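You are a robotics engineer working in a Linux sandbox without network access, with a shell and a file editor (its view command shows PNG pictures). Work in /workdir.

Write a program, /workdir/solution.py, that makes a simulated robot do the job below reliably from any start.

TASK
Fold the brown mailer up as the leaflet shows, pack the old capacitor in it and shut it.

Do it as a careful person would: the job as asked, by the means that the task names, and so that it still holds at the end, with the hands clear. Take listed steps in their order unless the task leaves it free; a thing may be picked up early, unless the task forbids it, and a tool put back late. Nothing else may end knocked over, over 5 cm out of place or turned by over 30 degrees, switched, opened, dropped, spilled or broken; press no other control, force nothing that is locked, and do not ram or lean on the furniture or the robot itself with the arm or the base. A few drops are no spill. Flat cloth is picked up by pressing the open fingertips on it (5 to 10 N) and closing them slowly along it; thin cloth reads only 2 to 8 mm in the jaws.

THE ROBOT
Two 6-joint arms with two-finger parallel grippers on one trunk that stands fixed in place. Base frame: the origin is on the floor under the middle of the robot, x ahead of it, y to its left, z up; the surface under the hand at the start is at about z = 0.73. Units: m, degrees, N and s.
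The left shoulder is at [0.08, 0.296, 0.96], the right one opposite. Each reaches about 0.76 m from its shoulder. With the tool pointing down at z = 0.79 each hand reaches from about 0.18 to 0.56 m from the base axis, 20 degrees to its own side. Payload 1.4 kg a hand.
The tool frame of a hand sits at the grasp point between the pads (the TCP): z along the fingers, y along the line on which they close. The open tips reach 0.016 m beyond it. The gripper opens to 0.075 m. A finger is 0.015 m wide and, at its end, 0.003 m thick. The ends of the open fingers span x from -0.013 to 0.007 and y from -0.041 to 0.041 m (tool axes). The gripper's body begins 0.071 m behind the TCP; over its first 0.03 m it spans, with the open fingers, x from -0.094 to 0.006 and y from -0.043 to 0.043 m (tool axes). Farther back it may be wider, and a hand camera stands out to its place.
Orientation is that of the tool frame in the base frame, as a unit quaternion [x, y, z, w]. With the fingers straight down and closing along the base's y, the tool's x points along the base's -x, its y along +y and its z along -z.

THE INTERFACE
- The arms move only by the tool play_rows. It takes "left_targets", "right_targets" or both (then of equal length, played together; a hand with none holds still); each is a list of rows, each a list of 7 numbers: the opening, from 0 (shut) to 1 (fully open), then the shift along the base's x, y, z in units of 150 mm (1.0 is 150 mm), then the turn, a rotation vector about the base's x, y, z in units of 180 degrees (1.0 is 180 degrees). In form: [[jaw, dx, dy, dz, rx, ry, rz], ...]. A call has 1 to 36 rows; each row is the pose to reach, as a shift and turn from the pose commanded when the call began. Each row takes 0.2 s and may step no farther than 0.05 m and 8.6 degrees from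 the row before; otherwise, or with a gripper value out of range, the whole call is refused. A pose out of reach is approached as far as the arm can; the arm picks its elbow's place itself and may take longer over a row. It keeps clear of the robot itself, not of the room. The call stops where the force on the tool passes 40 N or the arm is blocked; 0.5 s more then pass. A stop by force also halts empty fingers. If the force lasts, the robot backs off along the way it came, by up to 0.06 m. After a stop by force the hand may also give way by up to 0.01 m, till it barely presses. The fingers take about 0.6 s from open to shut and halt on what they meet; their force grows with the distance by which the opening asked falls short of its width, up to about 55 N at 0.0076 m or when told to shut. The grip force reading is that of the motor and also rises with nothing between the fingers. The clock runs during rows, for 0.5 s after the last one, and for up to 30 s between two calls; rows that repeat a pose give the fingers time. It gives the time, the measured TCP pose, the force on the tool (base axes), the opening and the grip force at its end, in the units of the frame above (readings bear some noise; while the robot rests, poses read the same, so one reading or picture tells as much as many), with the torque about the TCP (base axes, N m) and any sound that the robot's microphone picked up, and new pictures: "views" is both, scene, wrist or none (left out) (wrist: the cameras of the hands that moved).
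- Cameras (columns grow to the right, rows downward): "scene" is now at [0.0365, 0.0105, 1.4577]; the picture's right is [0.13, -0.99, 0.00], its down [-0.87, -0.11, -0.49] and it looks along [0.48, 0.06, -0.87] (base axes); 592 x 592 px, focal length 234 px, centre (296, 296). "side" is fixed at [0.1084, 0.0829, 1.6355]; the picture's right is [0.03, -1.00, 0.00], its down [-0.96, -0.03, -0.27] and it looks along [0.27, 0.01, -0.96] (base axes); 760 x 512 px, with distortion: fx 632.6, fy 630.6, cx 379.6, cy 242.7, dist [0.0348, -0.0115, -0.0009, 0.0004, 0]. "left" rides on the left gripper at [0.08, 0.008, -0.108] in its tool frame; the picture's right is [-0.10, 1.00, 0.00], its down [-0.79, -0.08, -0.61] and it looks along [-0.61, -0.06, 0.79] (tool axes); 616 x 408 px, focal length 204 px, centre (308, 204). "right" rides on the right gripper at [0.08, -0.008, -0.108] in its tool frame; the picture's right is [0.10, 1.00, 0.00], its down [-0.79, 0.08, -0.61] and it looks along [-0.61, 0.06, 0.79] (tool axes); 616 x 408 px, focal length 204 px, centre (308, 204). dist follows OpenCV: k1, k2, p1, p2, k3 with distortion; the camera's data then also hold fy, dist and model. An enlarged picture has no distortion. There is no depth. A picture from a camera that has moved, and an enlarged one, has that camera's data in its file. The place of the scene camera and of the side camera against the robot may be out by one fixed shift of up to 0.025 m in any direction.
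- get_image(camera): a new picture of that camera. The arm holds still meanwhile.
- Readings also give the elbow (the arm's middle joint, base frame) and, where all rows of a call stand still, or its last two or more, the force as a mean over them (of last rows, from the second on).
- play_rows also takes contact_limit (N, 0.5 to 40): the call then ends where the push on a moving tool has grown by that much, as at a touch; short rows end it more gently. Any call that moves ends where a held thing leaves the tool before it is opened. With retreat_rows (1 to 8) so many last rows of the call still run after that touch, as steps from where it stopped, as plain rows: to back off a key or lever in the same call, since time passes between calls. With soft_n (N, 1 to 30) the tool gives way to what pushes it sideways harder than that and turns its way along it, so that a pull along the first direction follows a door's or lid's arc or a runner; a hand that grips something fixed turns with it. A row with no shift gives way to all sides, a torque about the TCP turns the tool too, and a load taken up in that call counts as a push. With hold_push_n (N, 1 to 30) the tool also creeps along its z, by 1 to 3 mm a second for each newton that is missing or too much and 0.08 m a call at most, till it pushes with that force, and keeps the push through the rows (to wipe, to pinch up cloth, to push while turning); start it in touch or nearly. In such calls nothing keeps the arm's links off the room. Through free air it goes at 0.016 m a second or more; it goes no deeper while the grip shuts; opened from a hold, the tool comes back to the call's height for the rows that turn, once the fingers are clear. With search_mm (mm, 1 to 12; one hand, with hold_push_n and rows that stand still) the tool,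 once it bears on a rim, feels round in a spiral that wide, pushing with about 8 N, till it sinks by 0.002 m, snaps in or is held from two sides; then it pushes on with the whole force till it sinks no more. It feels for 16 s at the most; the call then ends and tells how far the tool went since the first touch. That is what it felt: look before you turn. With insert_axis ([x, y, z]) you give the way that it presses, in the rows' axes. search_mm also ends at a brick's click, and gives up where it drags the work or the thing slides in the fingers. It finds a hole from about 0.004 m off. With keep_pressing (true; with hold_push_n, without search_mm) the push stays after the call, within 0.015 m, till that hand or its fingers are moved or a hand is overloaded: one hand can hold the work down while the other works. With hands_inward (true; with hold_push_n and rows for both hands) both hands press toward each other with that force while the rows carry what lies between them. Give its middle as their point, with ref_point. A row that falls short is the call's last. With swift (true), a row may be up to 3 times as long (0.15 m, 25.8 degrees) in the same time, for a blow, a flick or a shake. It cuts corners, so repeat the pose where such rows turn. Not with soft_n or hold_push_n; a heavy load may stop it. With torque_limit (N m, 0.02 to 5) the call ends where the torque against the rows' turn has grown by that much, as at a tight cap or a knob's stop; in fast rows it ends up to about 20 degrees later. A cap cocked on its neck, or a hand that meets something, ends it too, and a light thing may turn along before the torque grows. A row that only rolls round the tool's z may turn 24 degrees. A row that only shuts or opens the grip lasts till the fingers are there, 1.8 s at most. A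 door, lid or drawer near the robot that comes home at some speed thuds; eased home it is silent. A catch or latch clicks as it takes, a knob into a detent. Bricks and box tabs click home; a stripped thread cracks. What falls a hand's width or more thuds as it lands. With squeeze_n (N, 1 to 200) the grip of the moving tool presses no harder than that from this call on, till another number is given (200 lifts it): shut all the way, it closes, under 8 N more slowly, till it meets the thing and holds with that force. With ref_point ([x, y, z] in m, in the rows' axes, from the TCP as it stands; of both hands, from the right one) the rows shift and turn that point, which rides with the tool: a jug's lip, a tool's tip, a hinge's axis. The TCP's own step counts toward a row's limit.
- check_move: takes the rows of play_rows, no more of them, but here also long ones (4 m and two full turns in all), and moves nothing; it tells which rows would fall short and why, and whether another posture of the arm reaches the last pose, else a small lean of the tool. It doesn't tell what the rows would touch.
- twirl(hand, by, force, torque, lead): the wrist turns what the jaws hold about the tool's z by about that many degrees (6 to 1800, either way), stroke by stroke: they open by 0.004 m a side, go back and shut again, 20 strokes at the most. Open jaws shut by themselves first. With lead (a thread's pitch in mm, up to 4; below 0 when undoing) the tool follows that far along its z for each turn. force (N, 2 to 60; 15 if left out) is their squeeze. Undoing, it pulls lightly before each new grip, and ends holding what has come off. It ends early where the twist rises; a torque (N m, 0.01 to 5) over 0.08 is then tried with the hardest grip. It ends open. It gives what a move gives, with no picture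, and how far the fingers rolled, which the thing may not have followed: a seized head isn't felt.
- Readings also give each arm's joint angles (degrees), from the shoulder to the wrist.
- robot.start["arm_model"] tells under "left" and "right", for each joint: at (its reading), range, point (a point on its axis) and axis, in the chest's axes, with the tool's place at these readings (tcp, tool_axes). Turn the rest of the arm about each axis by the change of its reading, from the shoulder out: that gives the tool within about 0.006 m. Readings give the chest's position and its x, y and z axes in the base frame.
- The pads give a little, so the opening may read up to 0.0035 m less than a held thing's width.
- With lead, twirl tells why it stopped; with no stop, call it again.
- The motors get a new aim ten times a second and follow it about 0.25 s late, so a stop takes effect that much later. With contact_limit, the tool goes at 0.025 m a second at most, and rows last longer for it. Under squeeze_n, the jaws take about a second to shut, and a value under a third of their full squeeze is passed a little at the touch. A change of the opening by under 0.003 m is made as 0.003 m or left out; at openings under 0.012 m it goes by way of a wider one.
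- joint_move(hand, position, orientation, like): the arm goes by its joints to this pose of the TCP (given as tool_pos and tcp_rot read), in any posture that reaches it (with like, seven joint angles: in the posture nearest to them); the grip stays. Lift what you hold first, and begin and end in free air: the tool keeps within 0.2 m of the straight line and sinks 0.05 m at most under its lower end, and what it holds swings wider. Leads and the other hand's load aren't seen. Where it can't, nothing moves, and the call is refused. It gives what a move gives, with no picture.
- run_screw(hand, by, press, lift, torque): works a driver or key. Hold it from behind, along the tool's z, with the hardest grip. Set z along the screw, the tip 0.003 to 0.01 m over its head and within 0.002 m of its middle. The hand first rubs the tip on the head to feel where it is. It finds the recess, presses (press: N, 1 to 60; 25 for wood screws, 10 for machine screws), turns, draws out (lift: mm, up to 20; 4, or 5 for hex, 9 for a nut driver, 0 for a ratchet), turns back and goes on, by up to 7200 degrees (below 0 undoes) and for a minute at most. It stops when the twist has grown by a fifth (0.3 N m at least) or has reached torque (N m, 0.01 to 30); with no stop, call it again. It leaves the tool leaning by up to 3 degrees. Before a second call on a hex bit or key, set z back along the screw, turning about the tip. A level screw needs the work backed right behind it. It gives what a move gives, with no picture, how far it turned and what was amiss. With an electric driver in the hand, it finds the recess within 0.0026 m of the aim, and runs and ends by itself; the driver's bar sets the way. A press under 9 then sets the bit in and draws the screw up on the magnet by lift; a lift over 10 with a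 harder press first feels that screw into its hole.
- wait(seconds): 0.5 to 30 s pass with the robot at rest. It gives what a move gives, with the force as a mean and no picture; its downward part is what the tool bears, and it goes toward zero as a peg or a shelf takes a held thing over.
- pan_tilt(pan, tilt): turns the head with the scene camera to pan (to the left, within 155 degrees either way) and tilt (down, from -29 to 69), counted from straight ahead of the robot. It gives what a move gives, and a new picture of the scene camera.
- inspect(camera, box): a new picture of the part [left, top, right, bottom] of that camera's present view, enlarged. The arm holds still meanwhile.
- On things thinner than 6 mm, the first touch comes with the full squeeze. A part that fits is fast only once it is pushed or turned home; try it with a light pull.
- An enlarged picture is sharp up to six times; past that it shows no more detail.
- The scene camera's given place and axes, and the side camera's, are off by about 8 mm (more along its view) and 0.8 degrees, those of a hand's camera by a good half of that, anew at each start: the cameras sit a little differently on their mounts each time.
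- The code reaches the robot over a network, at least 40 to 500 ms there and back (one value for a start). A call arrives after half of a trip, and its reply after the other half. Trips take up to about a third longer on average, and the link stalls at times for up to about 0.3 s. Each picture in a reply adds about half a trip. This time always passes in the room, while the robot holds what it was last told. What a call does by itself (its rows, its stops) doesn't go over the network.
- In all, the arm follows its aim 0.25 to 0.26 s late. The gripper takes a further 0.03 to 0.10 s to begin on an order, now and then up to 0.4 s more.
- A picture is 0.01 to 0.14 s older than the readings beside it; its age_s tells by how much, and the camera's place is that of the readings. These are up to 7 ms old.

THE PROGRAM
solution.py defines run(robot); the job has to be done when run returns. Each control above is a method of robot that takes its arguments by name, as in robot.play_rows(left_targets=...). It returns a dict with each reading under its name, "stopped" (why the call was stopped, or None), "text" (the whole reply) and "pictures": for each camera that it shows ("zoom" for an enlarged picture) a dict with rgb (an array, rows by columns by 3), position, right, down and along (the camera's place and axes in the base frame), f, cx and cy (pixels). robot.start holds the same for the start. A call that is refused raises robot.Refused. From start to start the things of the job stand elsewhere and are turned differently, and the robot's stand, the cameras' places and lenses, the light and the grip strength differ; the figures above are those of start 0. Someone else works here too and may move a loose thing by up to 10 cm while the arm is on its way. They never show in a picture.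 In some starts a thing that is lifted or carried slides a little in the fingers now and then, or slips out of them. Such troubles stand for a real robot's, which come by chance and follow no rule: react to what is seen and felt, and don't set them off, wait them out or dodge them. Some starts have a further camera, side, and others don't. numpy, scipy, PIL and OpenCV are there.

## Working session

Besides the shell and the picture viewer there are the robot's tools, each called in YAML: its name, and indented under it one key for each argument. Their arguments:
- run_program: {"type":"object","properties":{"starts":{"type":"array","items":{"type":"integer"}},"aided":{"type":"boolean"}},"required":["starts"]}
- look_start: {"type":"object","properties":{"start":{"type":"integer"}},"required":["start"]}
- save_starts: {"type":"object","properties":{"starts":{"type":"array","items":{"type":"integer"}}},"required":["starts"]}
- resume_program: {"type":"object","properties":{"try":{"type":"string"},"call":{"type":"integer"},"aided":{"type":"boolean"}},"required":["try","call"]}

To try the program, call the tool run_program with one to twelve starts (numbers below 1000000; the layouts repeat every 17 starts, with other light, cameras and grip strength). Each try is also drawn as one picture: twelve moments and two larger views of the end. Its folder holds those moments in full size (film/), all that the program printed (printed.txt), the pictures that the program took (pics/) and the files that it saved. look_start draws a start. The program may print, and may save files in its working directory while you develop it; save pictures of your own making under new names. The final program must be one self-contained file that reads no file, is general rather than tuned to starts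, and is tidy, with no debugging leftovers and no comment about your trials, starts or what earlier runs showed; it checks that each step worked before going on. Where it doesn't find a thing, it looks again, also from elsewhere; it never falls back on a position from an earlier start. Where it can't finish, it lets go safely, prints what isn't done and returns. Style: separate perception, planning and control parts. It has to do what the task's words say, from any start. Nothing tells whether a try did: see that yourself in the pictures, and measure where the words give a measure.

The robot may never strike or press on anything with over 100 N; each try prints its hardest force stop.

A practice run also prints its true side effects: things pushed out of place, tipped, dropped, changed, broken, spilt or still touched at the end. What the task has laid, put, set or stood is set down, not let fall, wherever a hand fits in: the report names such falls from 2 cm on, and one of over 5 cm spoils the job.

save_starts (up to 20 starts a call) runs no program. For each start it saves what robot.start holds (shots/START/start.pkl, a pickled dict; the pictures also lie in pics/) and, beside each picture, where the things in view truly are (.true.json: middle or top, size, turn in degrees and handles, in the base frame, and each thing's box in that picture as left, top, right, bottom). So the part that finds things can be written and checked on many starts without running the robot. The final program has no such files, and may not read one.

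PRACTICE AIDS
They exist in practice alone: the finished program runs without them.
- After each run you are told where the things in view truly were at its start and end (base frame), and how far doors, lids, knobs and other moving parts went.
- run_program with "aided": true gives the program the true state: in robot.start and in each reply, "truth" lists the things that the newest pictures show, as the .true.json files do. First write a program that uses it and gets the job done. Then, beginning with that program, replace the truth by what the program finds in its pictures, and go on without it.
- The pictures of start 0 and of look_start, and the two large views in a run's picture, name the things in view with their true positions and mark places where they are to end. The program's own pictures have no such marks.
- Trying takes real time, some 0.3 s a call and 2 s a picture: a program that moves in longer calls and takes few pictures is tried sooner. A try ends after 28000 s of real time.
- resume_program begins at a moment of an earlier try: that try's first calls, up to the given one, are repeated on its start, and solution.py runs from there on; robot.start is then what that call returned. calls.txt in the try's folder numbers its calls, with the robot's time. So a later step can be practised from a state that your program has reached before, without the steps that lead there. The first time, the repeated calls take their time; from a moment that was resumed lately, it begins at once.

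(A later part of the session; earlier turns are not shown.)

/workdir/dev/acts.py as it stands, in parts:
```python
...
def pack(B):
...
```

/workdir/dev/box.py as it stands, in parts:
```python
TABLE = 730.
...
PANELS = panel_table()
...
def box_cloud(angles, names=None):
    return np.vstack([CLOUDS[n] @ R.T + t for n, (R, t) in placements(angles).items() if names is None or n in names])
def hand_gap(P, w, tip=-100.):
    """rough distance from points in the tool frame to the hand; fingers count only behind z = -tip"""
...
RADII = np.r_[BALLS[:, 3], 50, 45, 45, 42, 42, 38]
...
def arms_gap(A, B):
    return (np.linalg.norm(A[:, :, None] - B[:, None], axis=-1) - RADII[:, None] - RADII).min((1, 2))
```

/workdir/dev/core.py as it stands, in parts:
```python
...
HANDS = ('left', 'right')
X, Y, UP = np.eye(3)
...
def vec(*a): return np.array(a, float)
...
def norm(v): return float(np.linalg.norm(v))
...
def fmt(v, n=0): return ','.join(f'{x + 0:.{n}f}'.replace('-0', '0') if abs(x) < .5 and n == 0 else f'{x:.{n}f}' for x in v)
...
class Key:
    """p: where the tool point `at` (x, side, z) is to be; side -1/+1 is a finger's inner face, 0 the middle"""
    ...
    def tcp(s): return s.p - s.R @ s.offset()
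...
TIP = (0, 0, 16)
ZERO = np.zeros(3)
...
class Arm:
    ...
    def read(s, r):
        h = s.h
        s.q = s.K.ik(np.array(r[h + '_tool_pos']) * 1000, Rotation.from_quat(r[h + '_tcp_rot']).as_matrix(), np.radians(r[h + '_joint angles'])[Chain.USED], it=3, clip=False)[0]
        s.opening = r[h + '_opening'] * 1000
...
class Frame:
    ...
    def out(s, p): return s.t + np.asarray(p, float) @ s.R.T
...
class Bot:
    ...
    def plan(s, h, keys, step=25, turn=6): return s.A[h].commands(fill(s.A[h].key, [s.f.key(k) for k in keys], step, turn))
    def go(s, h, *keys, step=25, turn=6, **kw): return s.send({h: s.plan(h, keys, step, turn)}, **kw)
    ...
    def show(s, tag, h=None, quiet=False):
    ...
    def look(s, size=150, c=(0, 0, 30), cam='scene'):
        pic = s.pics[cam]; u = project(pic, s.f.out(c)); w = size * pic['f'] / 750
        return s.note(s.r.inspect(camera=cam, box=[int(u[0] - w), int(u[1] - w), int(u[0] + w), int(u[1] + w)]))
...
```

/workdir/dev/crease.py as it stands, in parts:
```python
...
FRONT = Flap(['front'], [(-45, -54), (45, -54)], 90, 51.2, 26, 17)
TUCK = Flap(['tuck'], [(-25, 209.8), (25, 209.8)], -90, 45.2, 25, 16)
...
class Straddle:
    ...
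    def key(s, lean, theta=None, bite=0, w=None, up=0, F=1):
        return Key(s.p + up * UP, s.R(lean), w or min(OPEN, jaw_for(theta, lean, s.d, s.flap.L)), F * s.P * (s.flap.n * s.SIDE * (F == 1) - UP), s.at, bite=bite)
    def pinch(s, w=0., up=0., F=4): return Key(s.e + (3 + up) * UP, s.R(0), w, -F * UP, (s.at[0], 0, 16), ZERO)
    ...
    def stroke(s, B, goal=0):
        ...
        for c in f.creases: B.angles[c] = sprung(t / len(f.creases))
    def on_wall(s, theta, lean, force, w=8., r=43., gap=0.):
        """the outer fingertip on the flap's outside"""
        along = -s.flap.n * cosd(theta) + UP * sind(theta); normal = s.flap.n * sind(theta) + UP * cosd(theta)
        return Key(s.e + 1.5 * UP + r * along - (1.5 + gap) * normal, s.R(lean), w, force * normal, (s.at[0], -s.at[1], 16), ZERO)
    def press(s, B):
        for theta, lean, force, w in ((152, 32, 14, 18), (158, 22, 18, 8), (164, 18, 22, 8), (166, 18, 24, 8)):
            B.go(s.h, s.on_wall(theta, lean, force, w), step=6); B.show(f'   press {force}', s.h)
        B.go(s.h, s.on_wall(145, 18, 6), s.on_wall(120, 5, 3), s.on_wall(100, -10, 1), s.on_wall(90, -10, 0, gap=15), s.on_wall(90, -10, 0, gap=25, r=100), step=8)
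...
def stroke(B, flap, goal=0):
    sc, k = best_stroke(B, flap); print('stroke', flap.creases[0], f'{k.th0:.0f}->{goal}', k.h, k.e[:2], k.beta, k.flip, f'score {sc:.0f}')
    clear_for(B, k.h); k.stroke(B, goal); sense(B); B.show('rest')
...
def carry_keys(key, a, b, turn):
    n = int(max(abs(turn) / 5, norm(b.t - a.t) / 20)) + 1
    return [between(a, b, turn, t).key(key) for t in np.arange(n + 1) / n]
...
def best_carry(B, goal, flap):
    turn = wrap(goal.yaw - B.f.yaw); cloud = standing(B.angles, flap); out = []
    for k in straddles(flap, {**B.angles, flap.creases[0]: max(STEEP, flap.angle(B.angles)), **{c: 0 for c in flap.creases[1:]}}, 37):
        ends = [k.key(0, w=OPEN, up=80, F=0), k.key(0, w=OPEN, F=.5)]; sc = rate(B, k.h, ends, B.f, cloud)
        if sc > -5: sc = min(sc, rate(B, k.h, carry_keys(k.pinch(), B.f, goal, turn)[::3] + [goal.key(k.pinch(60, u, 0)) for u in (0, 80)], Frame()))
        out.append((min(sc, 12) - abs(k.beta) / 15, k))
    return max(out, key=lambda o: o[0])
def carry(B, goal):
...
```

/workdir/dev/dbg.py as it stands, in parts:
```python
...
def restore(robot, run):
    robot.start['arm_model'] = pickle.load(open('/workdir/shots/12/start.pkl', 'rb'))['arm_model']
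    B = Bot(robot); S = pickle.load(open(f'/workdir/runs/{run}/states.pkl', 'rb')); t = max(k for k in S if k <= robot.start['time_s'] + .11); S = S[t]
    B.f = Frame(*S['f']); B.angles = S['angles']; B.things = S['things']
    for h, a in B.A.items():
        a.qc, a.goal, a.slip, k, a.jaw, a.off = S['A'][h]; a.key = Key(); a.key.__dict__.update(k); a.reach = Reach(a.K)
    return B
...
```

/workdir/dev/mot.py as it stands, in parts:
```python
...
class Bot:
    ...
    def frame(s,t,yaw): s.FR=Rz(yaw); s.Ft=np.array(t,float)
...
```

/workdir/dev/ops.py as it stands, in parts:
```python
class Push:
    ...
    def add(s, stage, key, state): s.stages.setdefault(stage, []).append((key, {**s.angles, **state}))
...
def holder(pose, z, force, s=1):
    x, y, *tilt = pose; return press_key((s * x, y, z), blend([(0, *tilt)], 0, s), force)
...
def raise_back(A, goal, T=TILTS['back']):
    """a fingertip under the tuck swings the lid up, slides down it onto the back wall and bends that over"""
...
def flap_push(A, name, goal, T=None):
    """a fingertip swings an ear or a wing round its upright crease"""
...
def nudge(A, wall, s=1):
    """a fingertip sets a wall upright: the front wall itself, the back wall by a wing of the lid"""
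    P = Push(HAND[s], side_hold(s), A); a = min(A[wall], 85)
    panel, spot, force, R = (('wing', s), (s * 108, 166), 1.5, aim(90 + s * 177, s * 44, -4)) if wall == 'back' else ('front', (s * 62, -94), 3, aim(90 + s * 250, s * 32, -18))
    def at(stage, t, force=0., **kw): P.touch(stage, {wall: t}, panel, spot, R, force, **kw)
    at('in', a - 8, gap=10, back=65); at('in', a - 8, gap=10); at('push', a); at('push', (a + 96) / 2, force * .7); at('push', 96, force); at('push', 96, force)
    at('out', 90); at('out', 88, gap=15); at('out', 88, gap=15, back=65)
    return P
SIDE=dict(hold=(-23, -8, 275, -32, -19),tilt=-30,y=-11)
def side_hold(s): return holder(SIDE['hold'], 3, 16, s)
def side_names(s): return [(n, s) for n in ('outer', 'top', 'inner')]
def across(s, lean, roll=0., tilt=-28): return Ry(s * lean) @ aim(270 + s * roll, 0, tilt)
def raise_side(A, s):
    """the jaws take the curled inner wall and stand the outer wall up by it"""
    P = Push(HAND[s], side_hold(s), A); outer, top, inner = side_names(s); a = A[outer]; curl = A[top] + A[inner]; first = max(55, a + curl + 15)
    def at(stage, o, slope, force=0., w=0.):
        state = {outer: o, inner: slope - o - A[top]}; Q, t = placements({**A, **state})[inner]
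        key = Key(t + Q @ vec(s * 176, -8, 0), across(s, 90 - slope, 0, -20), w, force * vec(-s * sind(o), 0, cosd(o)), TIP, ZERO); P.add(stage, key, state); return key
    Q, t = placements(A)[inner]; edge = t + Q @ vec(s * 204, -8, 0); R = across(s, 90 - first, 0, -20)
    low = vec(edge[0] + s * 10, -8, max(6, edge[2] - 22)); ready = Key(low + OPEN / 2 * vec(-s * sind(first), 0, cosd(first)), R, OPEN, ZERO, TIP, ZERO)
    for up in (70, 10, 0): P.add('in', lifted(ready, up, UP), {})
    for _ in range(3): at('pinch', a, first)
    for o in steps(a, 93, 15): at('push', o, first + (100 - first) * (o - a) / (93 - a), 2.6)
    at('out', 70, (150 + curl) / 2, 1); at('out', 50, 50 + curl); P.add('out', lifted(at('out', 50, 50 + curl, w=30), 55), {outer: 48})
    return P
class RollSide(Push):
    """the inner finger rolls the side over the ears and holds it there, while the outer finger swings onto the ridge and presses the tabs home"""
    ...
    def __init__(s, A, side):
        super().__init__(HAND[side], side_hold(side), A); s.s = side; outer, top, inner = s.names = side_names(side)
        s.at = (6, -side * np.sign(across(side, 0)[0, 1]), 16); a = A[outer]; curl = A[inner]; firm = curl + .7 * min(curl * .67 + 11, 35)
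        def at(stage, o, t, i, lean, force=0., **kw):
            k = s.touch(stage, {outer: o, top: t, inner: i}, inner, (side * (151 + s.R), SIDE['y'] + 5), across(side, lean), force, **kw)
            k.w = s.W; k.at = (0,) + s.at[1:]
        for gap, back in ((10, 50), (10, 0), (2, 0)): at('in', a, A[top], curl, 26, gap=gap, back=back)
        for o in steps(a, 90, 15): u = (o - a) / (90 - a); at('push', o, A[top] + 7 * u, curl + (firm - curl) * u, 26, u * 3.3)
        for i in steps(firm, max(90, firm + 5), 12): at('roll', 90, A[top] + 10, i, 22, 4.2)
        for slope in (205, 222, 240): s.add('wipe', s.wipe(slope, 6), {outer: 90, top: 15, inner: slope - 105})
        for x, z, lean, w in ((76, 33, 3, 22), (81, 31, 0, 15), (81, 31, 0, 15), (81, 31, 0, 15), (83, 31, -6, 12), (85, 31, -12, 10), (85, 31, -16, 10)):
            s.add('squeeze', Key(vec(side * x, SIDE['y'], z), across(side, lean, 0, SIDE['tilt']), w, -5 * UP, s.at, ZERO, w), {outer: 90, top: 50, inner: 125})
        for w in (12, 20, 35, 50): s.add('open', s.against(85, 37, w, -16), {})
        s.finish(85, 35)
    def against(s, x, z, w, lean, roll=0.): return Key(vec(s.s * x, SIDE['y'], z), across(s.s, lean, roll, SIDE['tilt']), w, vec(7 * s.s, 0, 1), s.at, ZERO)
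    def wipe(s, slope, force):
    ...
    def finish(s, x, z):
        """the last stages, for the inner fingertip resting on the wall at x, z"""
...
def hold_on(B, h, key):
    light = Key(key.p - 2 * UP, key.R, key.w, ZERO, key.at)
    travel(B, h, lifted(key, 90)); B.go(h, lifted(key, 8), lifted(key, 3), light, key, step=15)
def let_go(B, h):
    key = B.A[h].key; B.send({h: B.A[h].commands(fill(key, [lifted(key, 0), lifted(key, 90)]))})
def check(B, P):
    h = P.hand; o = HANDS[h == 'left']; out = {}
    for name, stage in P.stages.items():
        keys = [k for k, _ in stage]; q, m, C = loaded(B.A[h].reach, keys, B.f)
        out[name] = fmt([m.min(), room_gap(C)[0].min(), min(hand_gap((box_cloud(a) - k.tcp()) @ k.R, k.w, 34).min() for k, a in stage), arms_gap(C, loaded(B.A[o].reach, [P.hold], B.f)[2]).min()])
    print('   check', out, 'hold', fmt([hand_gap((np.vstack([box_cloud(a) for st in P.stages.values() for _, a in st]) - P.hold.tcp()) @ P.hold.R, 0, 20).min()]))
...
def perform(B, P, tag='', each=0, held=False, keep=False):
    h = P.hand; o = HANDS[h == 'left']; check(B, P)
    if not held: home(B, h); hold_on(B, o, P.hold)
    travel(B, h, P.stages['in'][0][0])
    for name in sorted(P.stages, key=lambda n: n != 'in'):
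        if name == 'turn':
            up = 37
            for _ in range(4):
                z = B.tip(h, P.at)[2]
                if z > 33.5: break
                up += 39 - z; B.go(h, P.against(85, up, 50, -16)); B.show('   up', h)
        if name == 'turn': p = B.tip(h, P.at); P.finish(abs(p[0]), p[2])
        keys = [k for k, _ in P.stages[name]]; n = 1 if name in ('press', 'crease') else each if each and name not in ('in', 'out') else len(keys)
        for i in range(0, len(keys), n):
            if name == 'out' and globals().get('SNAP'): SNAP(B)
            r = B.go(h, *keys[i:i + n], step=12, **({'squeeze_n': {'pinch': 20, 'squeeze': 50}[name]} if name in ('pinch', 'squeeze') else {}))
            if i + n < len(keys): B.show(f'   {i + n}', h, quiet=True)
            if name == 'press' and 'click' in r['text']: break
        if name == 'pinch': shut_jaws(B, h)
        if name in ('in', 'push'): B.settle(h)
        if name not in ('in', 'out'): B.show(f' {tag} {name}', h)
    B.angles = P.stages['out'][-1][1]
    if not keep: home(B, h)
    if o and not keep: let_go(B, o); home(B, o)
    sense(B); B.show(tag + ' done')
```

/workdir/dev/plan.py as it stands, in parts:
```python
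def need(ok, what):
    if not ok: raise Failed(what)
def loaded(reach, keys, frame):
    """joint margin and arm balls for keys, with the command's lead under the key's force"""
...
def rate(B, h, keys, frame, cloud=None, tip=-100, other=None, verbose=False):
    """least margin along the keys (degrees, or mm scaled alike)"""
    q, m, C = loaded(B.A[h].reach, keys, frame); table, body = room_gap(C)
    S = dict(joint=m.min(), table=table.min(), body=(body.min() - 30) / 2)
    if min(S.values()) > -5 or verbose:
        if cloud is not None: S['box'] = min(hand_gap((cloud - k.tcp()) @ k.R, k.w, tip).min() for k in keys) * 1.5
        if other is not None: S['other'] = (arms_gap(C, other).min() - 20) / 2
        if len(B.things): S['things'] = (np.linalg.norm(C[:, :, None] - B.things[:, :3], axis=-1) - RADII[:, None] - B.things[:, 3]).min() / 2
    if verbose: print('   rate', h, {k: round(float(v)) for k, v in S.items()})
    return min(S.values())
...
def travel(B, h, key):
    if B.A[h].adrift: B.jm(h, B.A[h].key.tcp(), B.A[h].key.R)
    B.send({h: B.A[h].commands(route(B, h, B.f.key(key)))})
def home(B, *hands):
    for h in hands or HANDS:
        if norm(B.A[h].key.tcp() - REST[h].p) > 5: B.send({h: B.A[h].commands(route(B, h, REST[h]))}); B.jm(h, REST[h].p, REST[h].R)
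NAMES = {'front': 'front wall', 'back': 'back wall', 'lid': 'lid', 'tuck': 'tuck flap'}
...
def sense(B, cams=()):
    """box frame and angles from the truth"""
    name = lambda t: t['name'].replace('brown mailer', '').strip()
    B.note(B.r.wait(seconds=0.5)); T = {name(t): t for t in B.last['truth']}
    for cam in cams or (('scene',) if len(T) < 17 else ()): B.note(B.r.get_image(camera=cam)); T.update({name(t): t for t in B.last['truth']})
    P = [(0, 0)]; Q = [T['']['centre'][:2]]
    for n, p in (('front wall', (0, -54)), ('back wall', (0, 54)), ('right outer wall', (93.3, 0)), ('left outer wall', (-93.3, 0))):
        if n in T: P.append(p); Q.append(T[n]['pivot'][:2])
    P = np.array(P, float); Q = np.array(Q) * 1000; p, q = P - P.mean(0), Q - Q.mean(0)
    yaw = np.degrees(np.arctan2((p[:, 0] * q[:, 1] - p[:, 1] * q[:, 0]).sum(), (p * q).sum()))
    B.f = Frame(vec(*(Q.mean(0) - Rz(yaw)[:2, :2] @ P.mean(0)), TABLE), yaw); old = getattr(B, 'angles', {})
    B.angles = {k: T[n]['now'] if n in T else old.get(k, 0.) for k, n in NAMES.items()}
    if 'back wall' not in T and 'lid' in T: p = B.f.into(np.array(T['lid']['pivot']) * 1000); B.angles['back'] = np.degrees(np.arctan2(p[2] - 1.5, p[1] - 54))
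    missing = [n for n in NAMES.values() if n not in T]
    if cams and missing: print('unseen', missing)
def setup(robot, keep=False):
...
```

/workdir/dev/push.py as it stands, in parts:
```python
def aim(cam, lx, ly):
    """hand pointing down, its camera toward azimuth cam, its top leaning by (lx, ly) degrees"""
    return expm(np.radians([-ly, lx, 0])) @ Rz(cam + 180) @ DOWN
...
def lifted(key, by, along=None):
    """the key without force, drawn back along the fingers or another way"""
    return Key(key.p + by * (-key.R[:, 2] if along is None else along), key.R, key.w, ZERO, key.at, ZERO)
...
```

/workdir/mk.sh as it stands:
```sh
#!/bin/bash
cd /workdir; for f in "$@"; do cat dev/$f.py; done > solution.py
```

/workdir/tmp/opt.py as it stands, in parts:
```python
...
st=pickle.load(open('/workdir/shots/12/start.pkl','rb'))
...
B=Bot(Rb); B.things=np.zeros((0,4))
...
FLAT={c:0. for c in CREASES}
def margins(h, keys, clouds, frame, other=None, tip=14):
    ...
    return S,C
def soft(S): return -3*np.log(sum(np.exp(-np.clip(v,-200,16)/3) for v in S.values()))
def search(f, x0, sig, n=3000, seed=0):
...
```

```bash
cd /workdir && cut -c1-200 runs/061_start12/printed.txt | head -48
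```

```text
stroke front 24->140 right [ 45. -54.] 20 -1 score 8
rest | fw=48 liw=22 riw=41 rwt=7 @165
stroke front 48->140 right [ 45. -54.] 20 -1 score 11
rest | fw=70 @184
stroke front 70->155 right [ 45. -54.] 20 -1 score 11
   press 14 p 47,-9,22 e 2,8,-1 F -1,5,-14 w 19 | fw=149 lfe=-31 rfe=-31 box -0,12,1 y5 t0 @197
   press 18 p 46,-8,23 e 1,6,4 F -1,5,-19 w 12 |  box -0,12,1 y5 t0 @198
   press 22 p 47,-8,23 e 2,5,8 F -2,2,-31 w 13 | lfe=-35 rfe=-35 box -0,12,1 y5 t0 @200
   press 24 p 48,-8,19 e 3,5,5 F -2,2,-32 w 13 | fw=151 lfe=-38 rfe=-38 box -0,12,1 y5 t0 @200
  NOTE ['lt']
rest | fw=74 lfe=-18 rfe=-18 @210
stroke front 74->155 right [ 45. -54.] 20 -1 score 11
   press 14 p 46,-6,20 e 1,11,-3 F 0,5,-12 w 20 | fw=155 lfe=-53 rfe=-53 box 0,10,1 y4 t0 @224
   press 18 p 45,-4,19 e 0,11,0 F -1,4,-18 w 13 | fw=158 lfe=-62 rfe=-62 box -0,12,1 y4 t0 @225
   press 22 p 44,-3,19 e -1,10,4 F -2,3,-29 w 13 | fw=161 lfe=-70 rfe=-70 box -0,12,1 y4 t0 @226
   press 24 p 46,-3,16 e 1,10,3 F -2,3,-30 w 13 | lfe=-75 rfe=-75 box -0,12,1 y4 t0 @227
  NOTE ['lt']
rest | fw=80 lfe=-37 rfe=-37 @236
stroke tuck 0->0 right [ 25.  209.8] -20 1 score 10
rest | tf=21 @261
   check {'push': '13,27,9,110', 'in': '12,27,22,319', 'crease': '10,36,22,102', 'out': '16,47,19,107'} hold 1
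 back push p -33,16,33 e 12,-8,1 F -7,-6,-16 | bw=146 lbe=-21 l=2 rbe=-21 @292
   1 p -35,15,32 e 10,-2,7 F -4,-9,-15 | bw=149 lbe=-27 rbe=-27 @293
   2 p -36,14,33 e 9,-1,14 F -4,-9,-20 | bw=151 lbe=-34 rbe=-34 @294
   3 p -34,12,30 e 11,-2,13 F -4,-9,-25 | bw=155 lbe=-48 rbe=-48 @295
 back crease p -34,10,26 e 11,-4,10 F -3,-9,-26 | bw=160 lbe=-66 l=-8 rbe=-66 @296
back done | bw=93 lbe=-36 l=-0 rbe=-36 @313
carry front left [ 45. -54.] -10 1 score 11
  NOTE ['the left forearm leant on something, up to 7 N']
  NOTE ['the left forearm leant on something, up to 6 N']
carried [-17.  25.   0.] -1 | bw=79 fw=94 lbe=-33 rbe=-27 tf=54 @338
   check {'in': '36,57,9,117', 'push': '31,27,14,52', 'out': '21,30,20,61'} hold 8
 back ear push p -57,40,32 e 1,2,2 F 0,-1,0 |  @367
back ear done |  @385
   check {'in': '25,77,20,100', 'push': '27,57,8,48', 'out': '25,57,8,64'} hold 13
 front ear push p -57,-30,25 e 3,-2,0 F 0,0,0 | fw=83 lfe=150 @412
front ear done | lfe=85 @429
   check {'in': '42,53,4,95', 'push': '34,27,8,52', 'out': '22,30,13,61'} hold 14
 back ear push p 56,40,33 e -2,2,2 F -3,4,-4 | rbe=154 @451
back ear done | rbe=87 @469
   check {'in': '27,69,17,101', 'push': '15,63,9,53', 'out': '23,63,10,70'} hold 9
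 front ear push p 56,-34,29 e -3,0,0 F 1,0,1 | rfe=155 @495
front ear done | rfe=89 @513
   check {'in': '30,65,18,82', 'push': '39,71,11,73', 'out': '32,72,12,75'} hold 4
 nf push p 62,-55,43 e 0,1,1 F -1,3,-2 | fw=92 @528
nf done |  @532
   check {'in': '13,133,10,178', 'push': '20,143,5,162', 'out': '23,146,6,163'} hold -10
 nb push p 109,50,112 e 1,1,-1 F -1,-4,1 | bw=86 l=4 rlw=33 @544
```

View /workdir/runs/061_start12/film.png

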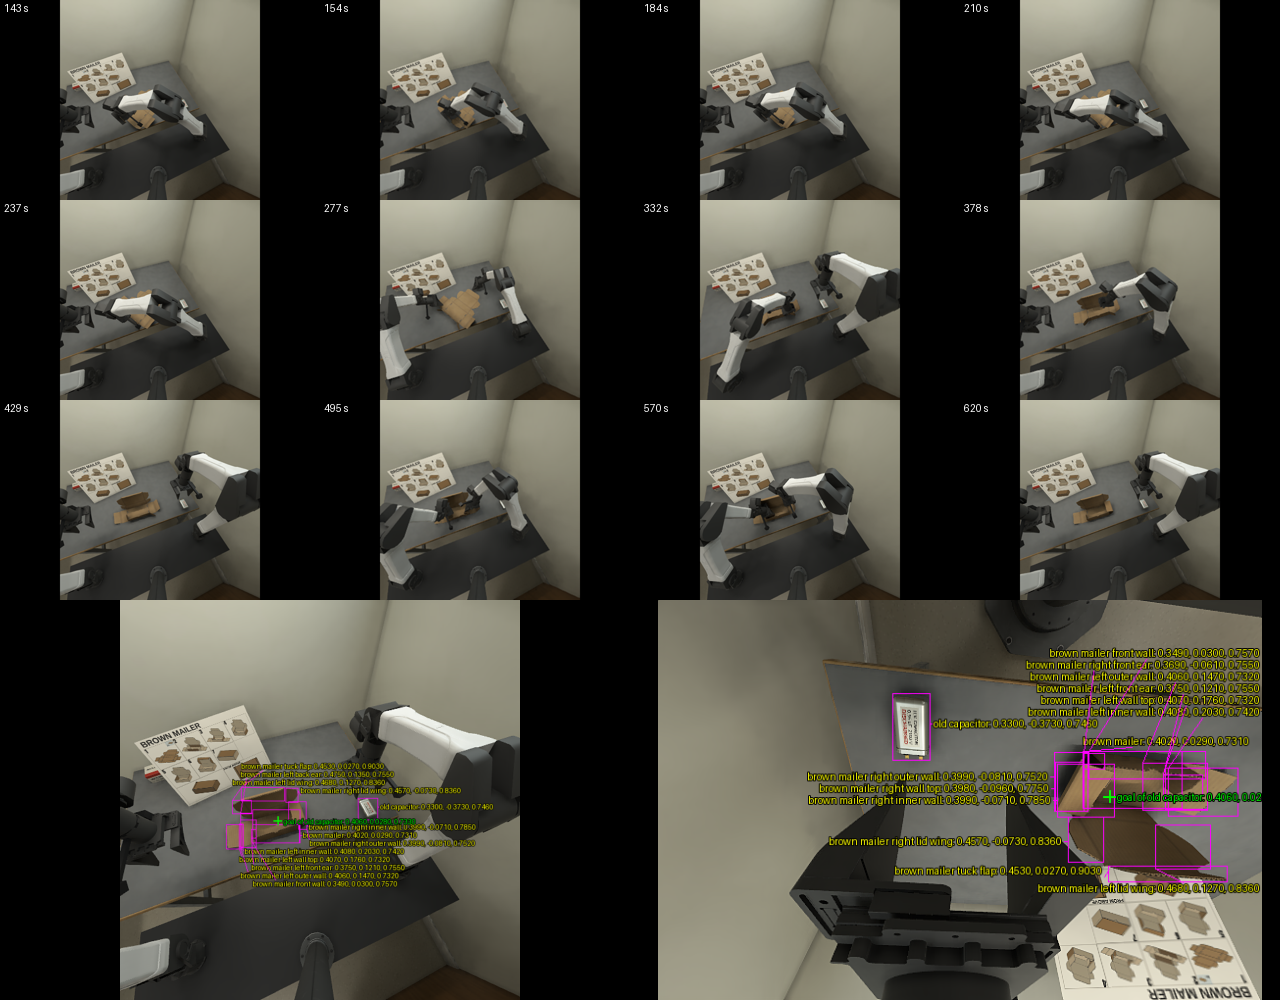

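```bash
cd /workdir && cat tmp/opt.py tmp/o4.py tmp/o3.py
```

```text
import pickle,sys,time,numpy as np
for f in ('core','box','plan','crease','push'): exec(open(f'/workdir/dev/{f}.py').read())
st=pickle.load(open('/workdir/shots/12/start.pkl','rb'))
class Rb: start=st
B=Bot(Rb); B.things=np.zeros((0,4))
for a in B.A.values(): a.reach=Reach(a.K)
FLAT={c:0. for c in CREASES}
def margins(h, keys, clouds, frame, other=None, tip=14):
    q,m,C=loaded(B.A[h].reach,keys,frame); table,body=room_gap(C)
    S=dict(joint=m.min(),table=table.min(),body=(body.min()-30)/2,box=min(hand_gap((c-k.tcp())@k.R,k.w,tip).min() for k,c in zip(keys,clouds))*1.5)
    if other is not None: n=min(len(C),len(other)) if len(other)>1 else len(C); S['other']=(arms_gap(C[:n],other[:n]).min()-20)/2
    return S,C
def soft(S): return -3*np.log(sum(np.exp(-np.clip(v,-200,16)/3) for v in S.values()))
def search(f, x0, sig, n=3000, seed=0):
    rng=np.random.default_rng(seed); N=len(x0); lam=24; mu=12; w=np.log(mu+.5)-np.log(np.arange(1,mu+1)); w/=w.sum(); me=1/(w@w)
    cc=4/(N+4); cs=(me+2)/(N+me+5); c1=2/((N+1.3)**2+me); cm=min(1-c1,2*(me-2+1/me)/((N+2)**2+me)); ds=1+cs
    m=np.zeros(N); C=np.eye(N); pc=np.zeros(N); ps=np.zeros(N); s=1.; x0=np.array(x0,float); sig=np.array(sig,float); best=(-1e9,x0)
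    for g in range(n//lam):
        D,V=np.linalg.eigh(C); D=np.sqrt(np.maximum(D,1e-12)); Z=rng.normal(size=(lam,N)); Yv=(Z*D)@V.T
        v=np.array([f(x0+sig*(m+s*y))[0]-.04*((m+s*y)**2).sum() for y in Yv]); o=np.argsort(-v)[:mu]
        if v[o[0]]>best[0]: best=(v[o[0]],x0+sig*(m+s*Yv[o[0]]))
        y=w@Yv[o]; m=m+s*y; ps=(1-cs)*ps+np.sqrt(cs*(2-cs)*me)*(V@(w@Z[o])); pc=(1-cc)*pc+np.sqrt(cc*(2-cc)*me)*y
        C=(1-c1-cm)*C+c1*np.outer(pc,pc)+cm*(Yv[o].T*w)@Yv[o]; s*=np.exp(cs/ds*(np.linalg.norm(ps)/np.sqrt(N)-1))
    x=best[1].round(); v,S=f(x); return round(float(v),1),x.astype(int).tolist(),{k:round(float(u)) for k,u in S.items()}
def worst(*SS): return {k:min(S[k] for S in SS) for k in SS[0]}
exec(open('/workdir/tmp/opt.py').read()); exec(open('/workdir/dev/ops.py').read())
def both(**k): return {(n.replace('_',' '),s):v for n,v in k.items() for s in (1,-1)}
B.f=Frame([float(sys.argv[1]),0,730],-90)
A={**FLAT,'front':87,'back':83,'tuck':21,**both(back_ear=85,front_ear=86,inner=23),('outer',1):48,('outer',-1):90,('top',-1):90,('inner',-1):90}
cloud=box_cloud(A)
def f(x):
    SIDE.update(hold=tuple(x[:5]),tilt=x[5],y=x[6]); P=RollSide(A,1)
    st=P.stages; L=[st['roll'][-1],st['wipe'][1],st['wipe'][-1],st['turn'][-2],st['turn'][-1],st['press'][-1],st['out'][-1]]
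    S0,C0=margins('left',[P.hold],[cloud],B.f,None,20); S1,_=margins('right',[k for k,a in L],[cloud]*len(L),B.f,C0,400)
    S1['box']=min(hand_gap((box_cloud(a,['front','back','lid',('wing',1),'tuck'])-k.tcp())@k.R,k.w).min() for k,a in L[2:])*1.0
    S1['other']+=5
    S={**{'h'+k:v for k,v in S0.items()},**S1}; return soft(S)-max(0,x[5]+36)-max(0,-x[0]-62),S
print(search(f,[-35,2,276,-30,-31,-38,-6],[10,10,20,8,8,3,5],900))
P=RollSide(A,1); C0=loaded(B.A['left'].reach,[P.hold],B.f)[2][0]
for n,i in (('roll',-1),('wipe',1),('wipe',-1),('turn',-2),('turn',-1),('press',-1),('out',-1)):
    k=P.stages[n][i][0]; q,m,C=loaded(B.A['right'].reach,[k],B.f); D=np.linalg.norm(C[0][:,None]-C0,axis=-1)-RADII[:,None]-RADII
    a,b=np.unravel_index(D.argmin(),D.shape); print(n,i,round(D.min()),a,b,fmt(B.f.into(C[0][a])),'|',fmt(B.f.into(C0[b])),'q',fmt(q[0]),round(m[0]))
print(len(BALLS))
exec(open('/workdir/tmp/opt.py').read()); exec(open('/workdir/dev/ops.py').read())
which=sys.argv[1]; TK=float(sys.argv[2]); X2=float(sys.argv[3])
def both(**k): return {(n.replace('_',' '),s):v for n,v in k.items() for s in (1,-1)}
A1={**FLAT,'front':86,'tuck':TK,**both(front_ear=-35,inner=45)}
A2={**A1,'back':85,'lid':4,**both(back_ear=-15)}
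A3={**A2,**both(back_ear=88,front_ear=88)}
A4={**A3,'front':89,'back':89,**both(outer=90,top=90,inner=90)}
P1=[Frame([x,50,730],-150) for x in (375,430)]; P2=[Frame([X2,0,730],-90)]
make,frames={'back':(lambda T:raise_back(A1,154,T),P1),
 'back ear':(lambda T:flap_push(A2,('back ear',1),152,T),P2),'front ear':(lambda T:flap_push({**A2,**both(back_ear=88)},('front ear',1),152,T),P2),
 'side':(lambda T:roll_side({**A3,('inner',1):23,('outer',-1):90,('top',-1):90,('inner',-1):90},1,T),P2),'wing':(lambda T:flap_push({**A4,('wing',-1):90},('wing',1),155,T),P2),
 'tuck':(lambda T:tuck_in({**A4,**both(wing=90)},T),P2)}[which]
T0=TILTS[which]; ts=[k[0] for k in T0['knots']]
def unpack(x):
    h=np.array(x[9:14],float)
    if which in('lift','back'): h[0]=np.clip(h[0],-135,-110); h[1]=np.clip(h[1],-20,20)
    elif which=='wing': h[0]=np.clip(h[0],-30,30); h[1]=np.clip(h[1],-14,6)
    elif which=='tuck': h[0]=-95; h[1]=np.clip(h[1],-35,10)
    else: h[0]=np.clip(h[0],-60,60); h[1]=np.clip(h[1],-30,30)
    return dict(knots=[(t,*x[3*i:3*i+3]) for i,t in enumerate(ts)],hold=tuple(h))
P0=make(T0); ALL=[kv for st_ in P0.stages.values() for kv in st_]; idx=sorted(set(range(0,len(ALL),2))|{len(ALL)-1}|{i for i,kv in enumerate(ALL) if any(kv is st_[-1] or kv is st_[0] for st_ in P0.stages.values())})
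def cl(a):
    c=box_cloud(a); return c[c[:,2]>4]
CL=[cl(ALL[i][1]) for i in idx]; CH=np.vstack([c[k%3::3] for k,c in enumerate(CL[::2])]+[CL[0]])
if which in('lift','back'): CH=np.vstack([c[k%2::2] for k,c in enumerate(CL)])
def g(P,frame):
    A=[kv for st_ in P.stages.values() for kv in st_]; keys=[A[i][0] for i in idx]; o=HANDS[P.hand=='left']
    Sh,Ch=margins(o,[P.hold,lifted(P.hold,90)],[CH,CL[0]],frame,tip=14 if which!='tuck' else 25)
    S,C=margins(P.hand,keys,CL,frame,tip=34); S['other']=(arms_gap(C,Ch[:1]).min()-20)/2
    S.update({'h'+k:v for k,v in Sh.items()})
    return S
PN={'lift':'tuck','back':'back','side':('inner',1),'tuck':'tuck'}.get(which,(which,1))
def f(x):
    P=make(unpack(x)); S=worst(*[g(P,fr) for fr in frames]); sink=0
    for st_ in ('push','roll','enter'):
        for k,a in P.stages.get(st_,[])[1::2]:
            if k.F is not None and norm(k.F)>(6.5 if which=='back' else 1.5): Q,t=placements(a)[PN]; sink=max(sink,abs((k.p-t)@Q[:,2]+0)-(Q.T@(k.p-t))[2]*0)
    S['sink']=30-2*max(0,sink-(8 if which in('back ear','lift','side') else 4))
    return soft(S),S
x0=[v for k in T0['knots'] for v in k[1:]]+list(T0['hold'])
sig=[25,10,10]*3+[12,12,25,10,10]
if which=='side': sig[6]=2; sig[7]=3; sig[3]=8
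print(which,TK,X2,'start',round(f(np.array(x0,float))[0],1)); v,x,S=search(f,x0,sig,n=int(sys.argv[4])); T=unpack(x)
print(v,f"'{which}': dict(knots={[tuple(int(u) for u in k) for k in T['knots']]}, hold={tuple(int(u) for u in T['hold'])})",S)
```

```bash
cd /workdir && sed -i 's/across(s, 90 - slope, 0, -20)/across(s, 90 - slope, 0, -32)/; s/across(s, 90 - first, 0, -20)/across(s, 90 - first, 0, -32)/' dev/ops.py && cat > tmp/o4.py <<'E'
exec(open('/workdir/tmp/opt.py').read()); exec(open('/workdir/dev/ops.py').read())
def both(**k): return {(n.replace('_',' '),s):v for n,v in k.items() for s in (1,-1)}
B.f=Frame([float(sys.argv[1]),0,730],-90); locked=int(sys.argv[2])
A={**FLAT,'front':92,'back':92,'tuck':25,**both(back_ear=87,front_ear=87,inner=23),('outer',1):48}
if locked: A.update({('outer',-1):90,('top',-1):90,('inner',-1):90})
cloud=box_cloud(A); cloud=cloud[cloud[:,2]>4]
P=RollSide(A,1); st=P.stages; L=[st['roll'][-1],st['wipe'][1],st['wipe'][-1],st['turn'][-2],st['turn'][-1],st['press'][-1]]
q,m,C1=loaded(B.A['right'].reach,[k for k,a in L],B.f)
def f(x):
    H=holder(tuple(x),3,16,1)
    S,C0=margins('left',[H],[cloud],B.f,None,20); S['box']/=1.5; S['other']=arms_gap(C1,C0).min()-6
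    return soft(S)-max(0,-x[0]-45),S
for x0 in ([-35,2,276,-30,-31],[-35,-10,180,-35,-10],[-35,-10,230,-30,-20],[-35,-10,320,-30,-20]): print(search(f,x0,[10,10,20,8,8],700))
E
(python3 tmp/o4.py 420 0 > tmp/l1 & python3 tmp/o4.py 420 1 > tmp/l2; wait); cat tmp/l1 tmp/l2
```

```text
(2.2, [-39, -3, 291, -23, -29], {'joint': 21, 'table': 56, 'body': 39, 'box': 3, 'other': 7})
(2.4, [-40, 5, 130, -42, 3], {'joint': 9, 'table': 41, 'body': 75, 'box': 4, 'other': 6})
(1.2, [-29, -18, 280, -30, -20], {'joint': 25, 'table': 56, 'body': 37, 'box': 2, 'other': 5})
(2.5, [-42, 7, 305, -17, -33], {'joint': 19, 'table': 55, 'body': 44, 'box': 3, 'other': 8})
(-0.2, [-33, -13, 284, -25, -21], {'joint': 25, 'table': 61, 'body': 39, 'box': 1, 'other': 3})
(-1.1, [-29, 2, 180, -47, -1], {'joint': 27, 'table': 11, 'body': 78, 'box': 0, 'other': 3})
(-0.0, [-29, -21, 277, -29, -17], {'joint': 27, 'table': 59, 'body': 38, 'box': 1, 'other': 3})
(-0.1, [-36, -20, 282, -25, -18], {'joint': 27, 'table': 62, 'body': 38, 'box': 1, 'other': 4})
```

```bash
cd /workdir && cat > tmp/o5.py <<'E'
exec(open('/workdir/tmp/opt.py').read()); exec(open('/workdir/dev/ops.py').read())
def both(**k): return {(n.replace('_',' '),s):v for n,v in k.items() for s in (1,-1)}
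B.f=Frame([float(sys.argv[1]),0,730],-90)
A={**FLAT,'front':92,'back':92,'tuck':25,**both(back_ear=87,front_ear=87,inner=41),('outer',1):48}
A2={**A,('outer',-1):90,('top',-1):90,('inner',-1):90}
names=[n for n in PANELS if n not in('front','floor')]
cl=[box_cloud(a,names) for a in (A,A2)]
P=RollSide(A,1); st=P.stages; L=[st['roll'][-1],st['wipe'][1],st['wipe'][-1],st['squeeze'][-1],st['turn'][-2],st['turn'][-1],st['press'][-1],st['out'][-1]]
q,m,C1=loaded(B.A['right'].reach,[k for k,a in L],B.f)
for x0,z,lean in ((-45,30,-35),(-50,34,-35),(-55,34,-30),(-50,34,-40),(-55,36,-35),(-60,36,-28),(-45,34,-45)):
    H=Key(vec(x0,-54,z),aim(180,lean,3),3.,-20*UP,TIP,ZERO)
    S,C0=margins('left',[H],[cl[0]],B.f,None,-100)
    print(x0,z,lean,{k:round(v) for k,v in S.items()},[round(hand_gap((c-H.tcp())@H.R,30).min()) for c in cl],fmt(arms_gap(C1,C0)), fmt(loaded(B.A['left'].reach,[H],B.f)[0][0]))
E
python3 tmp/o5.py 420
```

```text
-45 30 -35 {'joint': 28, 'table': 65, 'body': 71, 'box': 28} [19, 14] 88,75,73,24,5,-9,-4,-5 31,33,115,15,59,-55
-50 34 -35 {'joint': 28, 'table': 69, 'body': 71, 'box': 26} [17, 13] 93,80,78,25,9,-3,2,-3 30,32,115,16,59,-55
-55 34 -30 {'joint': 27, 'table': 81, 'body': 71, 'box': 24} [16, 11] 89,76,74,21,6,-7,-1,-7 31,33,113,21,63,-55
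-50 34 -40 {'joint': 28, 'table': 56, 'body': 71, 'box': 21} [14, 9] 102,88,87,32,16,5,9,7 28,32,118,11,54,-56
-55 36 -35 {'joint': 28, 'table': 71, 'body': 71, 'box': 21} [15, 10] 98,85,83,27,13,2,6,0 29,32,116,17,58,-56
-60 36 -28 {'joint': 26, 'table': 88, 'body': 71, 'box': 20} [14, 9] 91,77,75,21,7,-5,1,-8 31,32,112,23,65,-56
-45 34 -45 {'joint': 26, 'table': 42, 'body': 71, 'box': 12} [8, 9] 105,92,90,38,20,8,13,13 26,32,121,6,49,-56
```

```bash
cd /workdir && cat > tmp/o4.py <<'E'
exec(open('/workdir/tmp/opt.py').read()); exec(open('/workdir/dev/ops.py').read())
def both(**k): return {(n.replace('_',' '),s):v for n,v in k.items() for s in (1,-1)}
B.f=Frame([420,0,730],-90); far=int(sys.argv[1])
A={**FLAT,'front':92,'back':92,'tuck':25,**both(back_ear=87,front_ear=87,inner=41),('outer',1):48}
A2={**A,('outer',-1):90,('top',-1):90,('inner',-1):90}
def cl(a): c=box_cloud(a); return c[c[:,2]>4]
P=RollSide(A,1); st=P.stages
if not far:
    L=[st['roll'][-1],st['wipe'][1],st['wipe'][-1],st['squeeze'][2],raise_side({**A,('outer',1):0},1).stages['push'][-1]]
    q,m,C1=loaded(B.A['right'].reach,[k for k,a in L],B.f); cloud=np.vstack([cl(A),cl(A2)])
    def f(x):
        H=holder(tuple(x),3,16,1)
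        S,C0=margins('left',[H],[cloud],B.f,None,20); S['box']/=1.5; S['other']=(arms_gap(C1,C0).min()-25)/2
        return soft(S)-max(0,-x[0]-35),S
    for x0 in ([-25,2,276,-20,-31],[-25,-10,180,-35,-10]): print(search(f,x0,[10,10,20,8,8],900))
else:
    L=[st['squeeze'][-1],st['turn'][-2],st['turn'][-1],st['press'][-1],st['out'][-1]]
    q,m,C1=loaded(B.A['right'].reach,[k for k,a in L],B.f)
    for x in ((-118,-20,270,-20,-20),(-118,-10,270,-25,-25),(-115,-15,270,-15,-30),(-115,-15,200,-25,-20)):
        H=holder(x,3,14,1); S,C0=margins('left',[H],[cl(A)],B.f,None,20); print(x,{k:round(v) for k,v in S.items()},fmt(arms_gap(C1,C0)))
    for lean in (-55,-62,-70):
      for tilt in (-10,-25,-40):
        R=across(1,lean,0,tilt); H=Key(vec(-85,-20,59)+12*R[:,2],R,0.,-14*UP,TIP,ZERO); S,C0=margins('left',[H],[cl(A2)],B.f,None,30); print(lean,tilt,{k:round(v) for k,v in S.items()},fmt(arms_gap(C1,C0)),fmt(loaded(B.A['left'].reach,[H],B.f)[0][0]))
E
(python3 tmp/o4.py 0 > tmp/l1 & python3 tmp/o4.py 1 > tmp/l2; wait); cat tmp/l1 tmp/l2
```

```text
(6.7, [-30, -9, 266, -21, -28], {'joint': 23, 'table': 50, 'body': 36, 'box': 8, 'other': 12})
(6.2, [-28, -3, 169, -35, -3], {'joint': 27, 'table': 43, 'body': 77, 'box': 10, 'other': 8})
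(-118, -20, 270, -20, -20) {'joint': 34, 'table': 69, 'body': 35, 'box': 12} 105,89,78,78,98
(-118, -10, 270, -25, -25) {'joint': 31, 'table': 55, 'body': 37, 'box': 15} 120,99,87,87,107
(-115, -15, 270, -15, -30) {'joint': 30, 'table': 50, 'body': 31, 'box': 29} 83,76,65,64,80
(-115, -15, 200, -25, -20) {'joint': 31, 'table': 51, 'body': 60, 'box': 8} 72,51,35,37,52
-55 -10 {'joint': 19, 'table': 67, 'body': 45, 'box': 5} 111,88,79,76,109 11,39,122,-11,41,31
-55 -25 {'joint': 27, 'table': 64, 'body': 34, 'box': 14} 112,88,78,74,98 13,36,138,-42,51,44
-55 -40 {'joint': 17, 'table': 56, 'body': 21, 'box': 9} 111,88,76,72,88 18,39,149,-69,66,53
-62 -10 {'joint': 12, 'table': 55, 'body': 45, 'box': 13} 113,90,81,77,119 10,42,123,-20,34,34
-62 -25 {'joint': 24, 'table': 53, 'body': 34, 'box': 12} 114,90,80,76,108 11,41,139,-53,46,50
-62 -40 {'joint': 8, 'table': 48, 'body': 19, 'box': 8} 113,90,78,74,97 16,45,149,-80,62,59
-70 -10 {'joint': 5, 'table': 42, 'body': 45, 'box': 15} 116,92,83,79,122 8,47,125,-34,27,42
-70 -25 {'joint': 18, 'table': 40, 'body': 34, 'box': 10} 116,93,82,78,120 10,49,138,-68,40,58
-70 -40 {'joint': -4, 'table': 36, 'body': 17, 'box': 6} 115,92,80,76,108 14,54,147,-92,57,67
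```

```bash
cd /workdir && python3 - <<'E'
s=open('dev/ops.py').read()
s=s.replace("SIDE=dict(hold=(-23, -8, 275, -32, -19),tilt=-30,y=-11)","SIDE=dict(hold=(-30, -9, 266, -21, -28),tilt=-30,y=-11)")
s=s.replace("def side_names(s)","""def far_hold(A, s):
    if A['outer', -s] < 75: return holder((-116, -12, 270, -20, -27), 3, 16, s)
    R = across(s, -62, 0, -25); return Key(vec(-85 * s, -20, 59) + 12 * R[:, 2], R, 0., -16 * UP, TIP, ZERO)
def side_names(s)""")
s=s.replace("""s.add('squeeze', Key(vec(side * x""","""s.add('squeeze' if lean >= 0 else 'rock', Key(vec(side * x""")
s=s.replace("""        s.finish(85, 35)
""","""        s.finish(85, 35); s.far = far_hold(A, side)
""")
s=s.replace("""    light = Key(key.p - 2 * UP, key.R, key.w, ZERO, key.at)
    travel(B, h, lifted(key, 90)); B.go(h, lifted(key, 8), lifted(key, 3), light, key, step=15)""","""    light = Key(key.p - 2 * UP, key.R, key.w, ZERO, key.at); way = UP if key.p[2] > 40 else None
    travel(B, h, lifted(key, 90 if way is None else 40, way)); B.go(h, lifted(key, 8, way), lifted(key, 3, way), light, key, step=15)""")
s=s.replace("""[lifted(key, 0), lifted(key, 90)]))})""","""[lifted(key, 0), lifted(key, 90) if key.p[2] < TABLE + 40 else lifted(key, 40, UP)]))})""")
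s=s.replace("""        if name == 'turn':
            up = 37""","""        if name == 'rock': let_go(B, o); hold_on(B, o, P.far); B.show(' far', h)
        if name == 'turn':
            up = 37""")
s=s.replace("loaded(B.A[o].reach, [P.hold], B.f)[2]).min()])","loaded(B.A[o].reach, [P.far if name in ('rock', 'open', 'turn', 'press', 'out') and hasattr(P, 'far') else P.hold], B.f)[2]).min()])")
s=s.replace("    h = P.hand; o = HANDS[h == 'left']; check(B, P)\n","    h = P.hand; o = HANDS[h == 'left']\n    if globals().get('CHECK'): check(B, P)\n")
s=s.replace("""    if o and not keep: let_go(B, o); home(B, o)
    sense(B)""","""    if o and not keep: let_go(B, o); home(B, o)
    sense(B, () if keep else ('left', 'right', 'scene'))""")
open('dev/ops.py','w').write(s)
s=open('dev/crease.py').read()
s=s.replace("""        return Key(s.e + 1.5 * UP + r * along - (1.5 + gap) * normal, s.R(lean), w, force * normal,""","""        return Key(s.e + 1.5 * UP + r * along - (1.5 + gap) * normal, s.R(lean), w, force * (normal - .22 * along * (theta > 130)),""")
s=s.replace("w=8., r=43.","w=13., r=44.")
s=s.replace("""        for theta, lean, force, w in ((152, 32, 14, 18), (158, 22, 18, 8), (164, 18, 22, 8), (166, 18, 24, 8)):""","""        for theta, lean, force, w in ((150, 32, 14, 18), (156, 22, 18, 13), (162, 18, 22, 13), (145, 18, 5, 13), (160, 18, 18, 13), (164, 18, 22, 13)):""")
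s=s.replace("""        if sc > -5: sc = min(sc, rate(B, k.h, carry_keys(k.pinch(), B.f, goal, turn)[::3] + [goal.key(k.pinch(60, u, 0)) for u in (0, 80)], Frame()))
""","""        if sc > -5: sc = min(sc, rate(B, k.h, carry_keys(k.pinch(), B.f, goal, turn)[::3] + [goal.key(k.pinch(60, u, 0)) for u in (0, 80)], Frame()))
        if sc > -5: sc = min(sc, rate(B, k.h, [k.pinch()], goal, cloud))
""")
open('dev/crease.py','w').write(s)
s=open('dev/plan.py').read()
s=s.replace("""        if other is not None: S['other']""","""        if cloud is not None: S['arm'] = (np.linalg.norm(C[:, -6:, None] - frame.out(cloud[::4]), axis=-1).min(2) - RADII[-6:]).min() / 2
        if other is not None: S['other']""")
s=s.replace("if cams and missing: print('unseen', missing)","")
s=s.replace("""    B.angles = {k: T[n]['now'] if n in T else old.get(k, 0.) for k, n in NAMES.items()}""","""    B.angles = {k: T[n]['now'] if n in T else B.T[n]['now'] if n in B.T and 'ear' in n else old.get(k, 0.) for k, n in NAMES.items()}""")
open('dev/plan.py','w').write(s)
E
cat > dev/e2.py <<'E'
def run(robot):
    B=restore(robot,'061_start12'); sense(B)
    stroke(B,FRONT,155)
    stroke(B,TUCK)
    perform(B,raise_back(B.angles,164),'back'); need(B.angles['back']>70,'back')
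    carry(B,Frame([420,0,730],-90)); need(abs(B.f.yaw+90)<8,'carry')
    for s in (-1,1):
        for e in ('back ear','front ear'): perform(B,flap_push(B.angles,(e,s),152),e)
    perform(B,nudge(B.angles,'front'),'nf',keep=True); perform(B,nudge(B.angles,'back'),'nb',0,True,True)
    for s in (1,-1):
        perform(B,raise_side(B.angles,s),'raise',0,s==1,True)
        perform(B,RollSide(B.angles,s),'roll',0,True); need(B.angles['top',s]>80,'side')
    B.look(170); pack(B); B.look(170)
    for s in (1,-1): perform(B,flap_push(B.angles,('wing',s),152),'wing',3)
    B.look(170)
E
grep -n "165\.\|164\.\|163\." runs/061_start12/calls.txt | head; ./mk.sh core box plan crease push acts ops dbg e2
```

```text
75:75 164.1 s play_rows
76:76 165.4 s wait
77:77 165.7 s get_image
```

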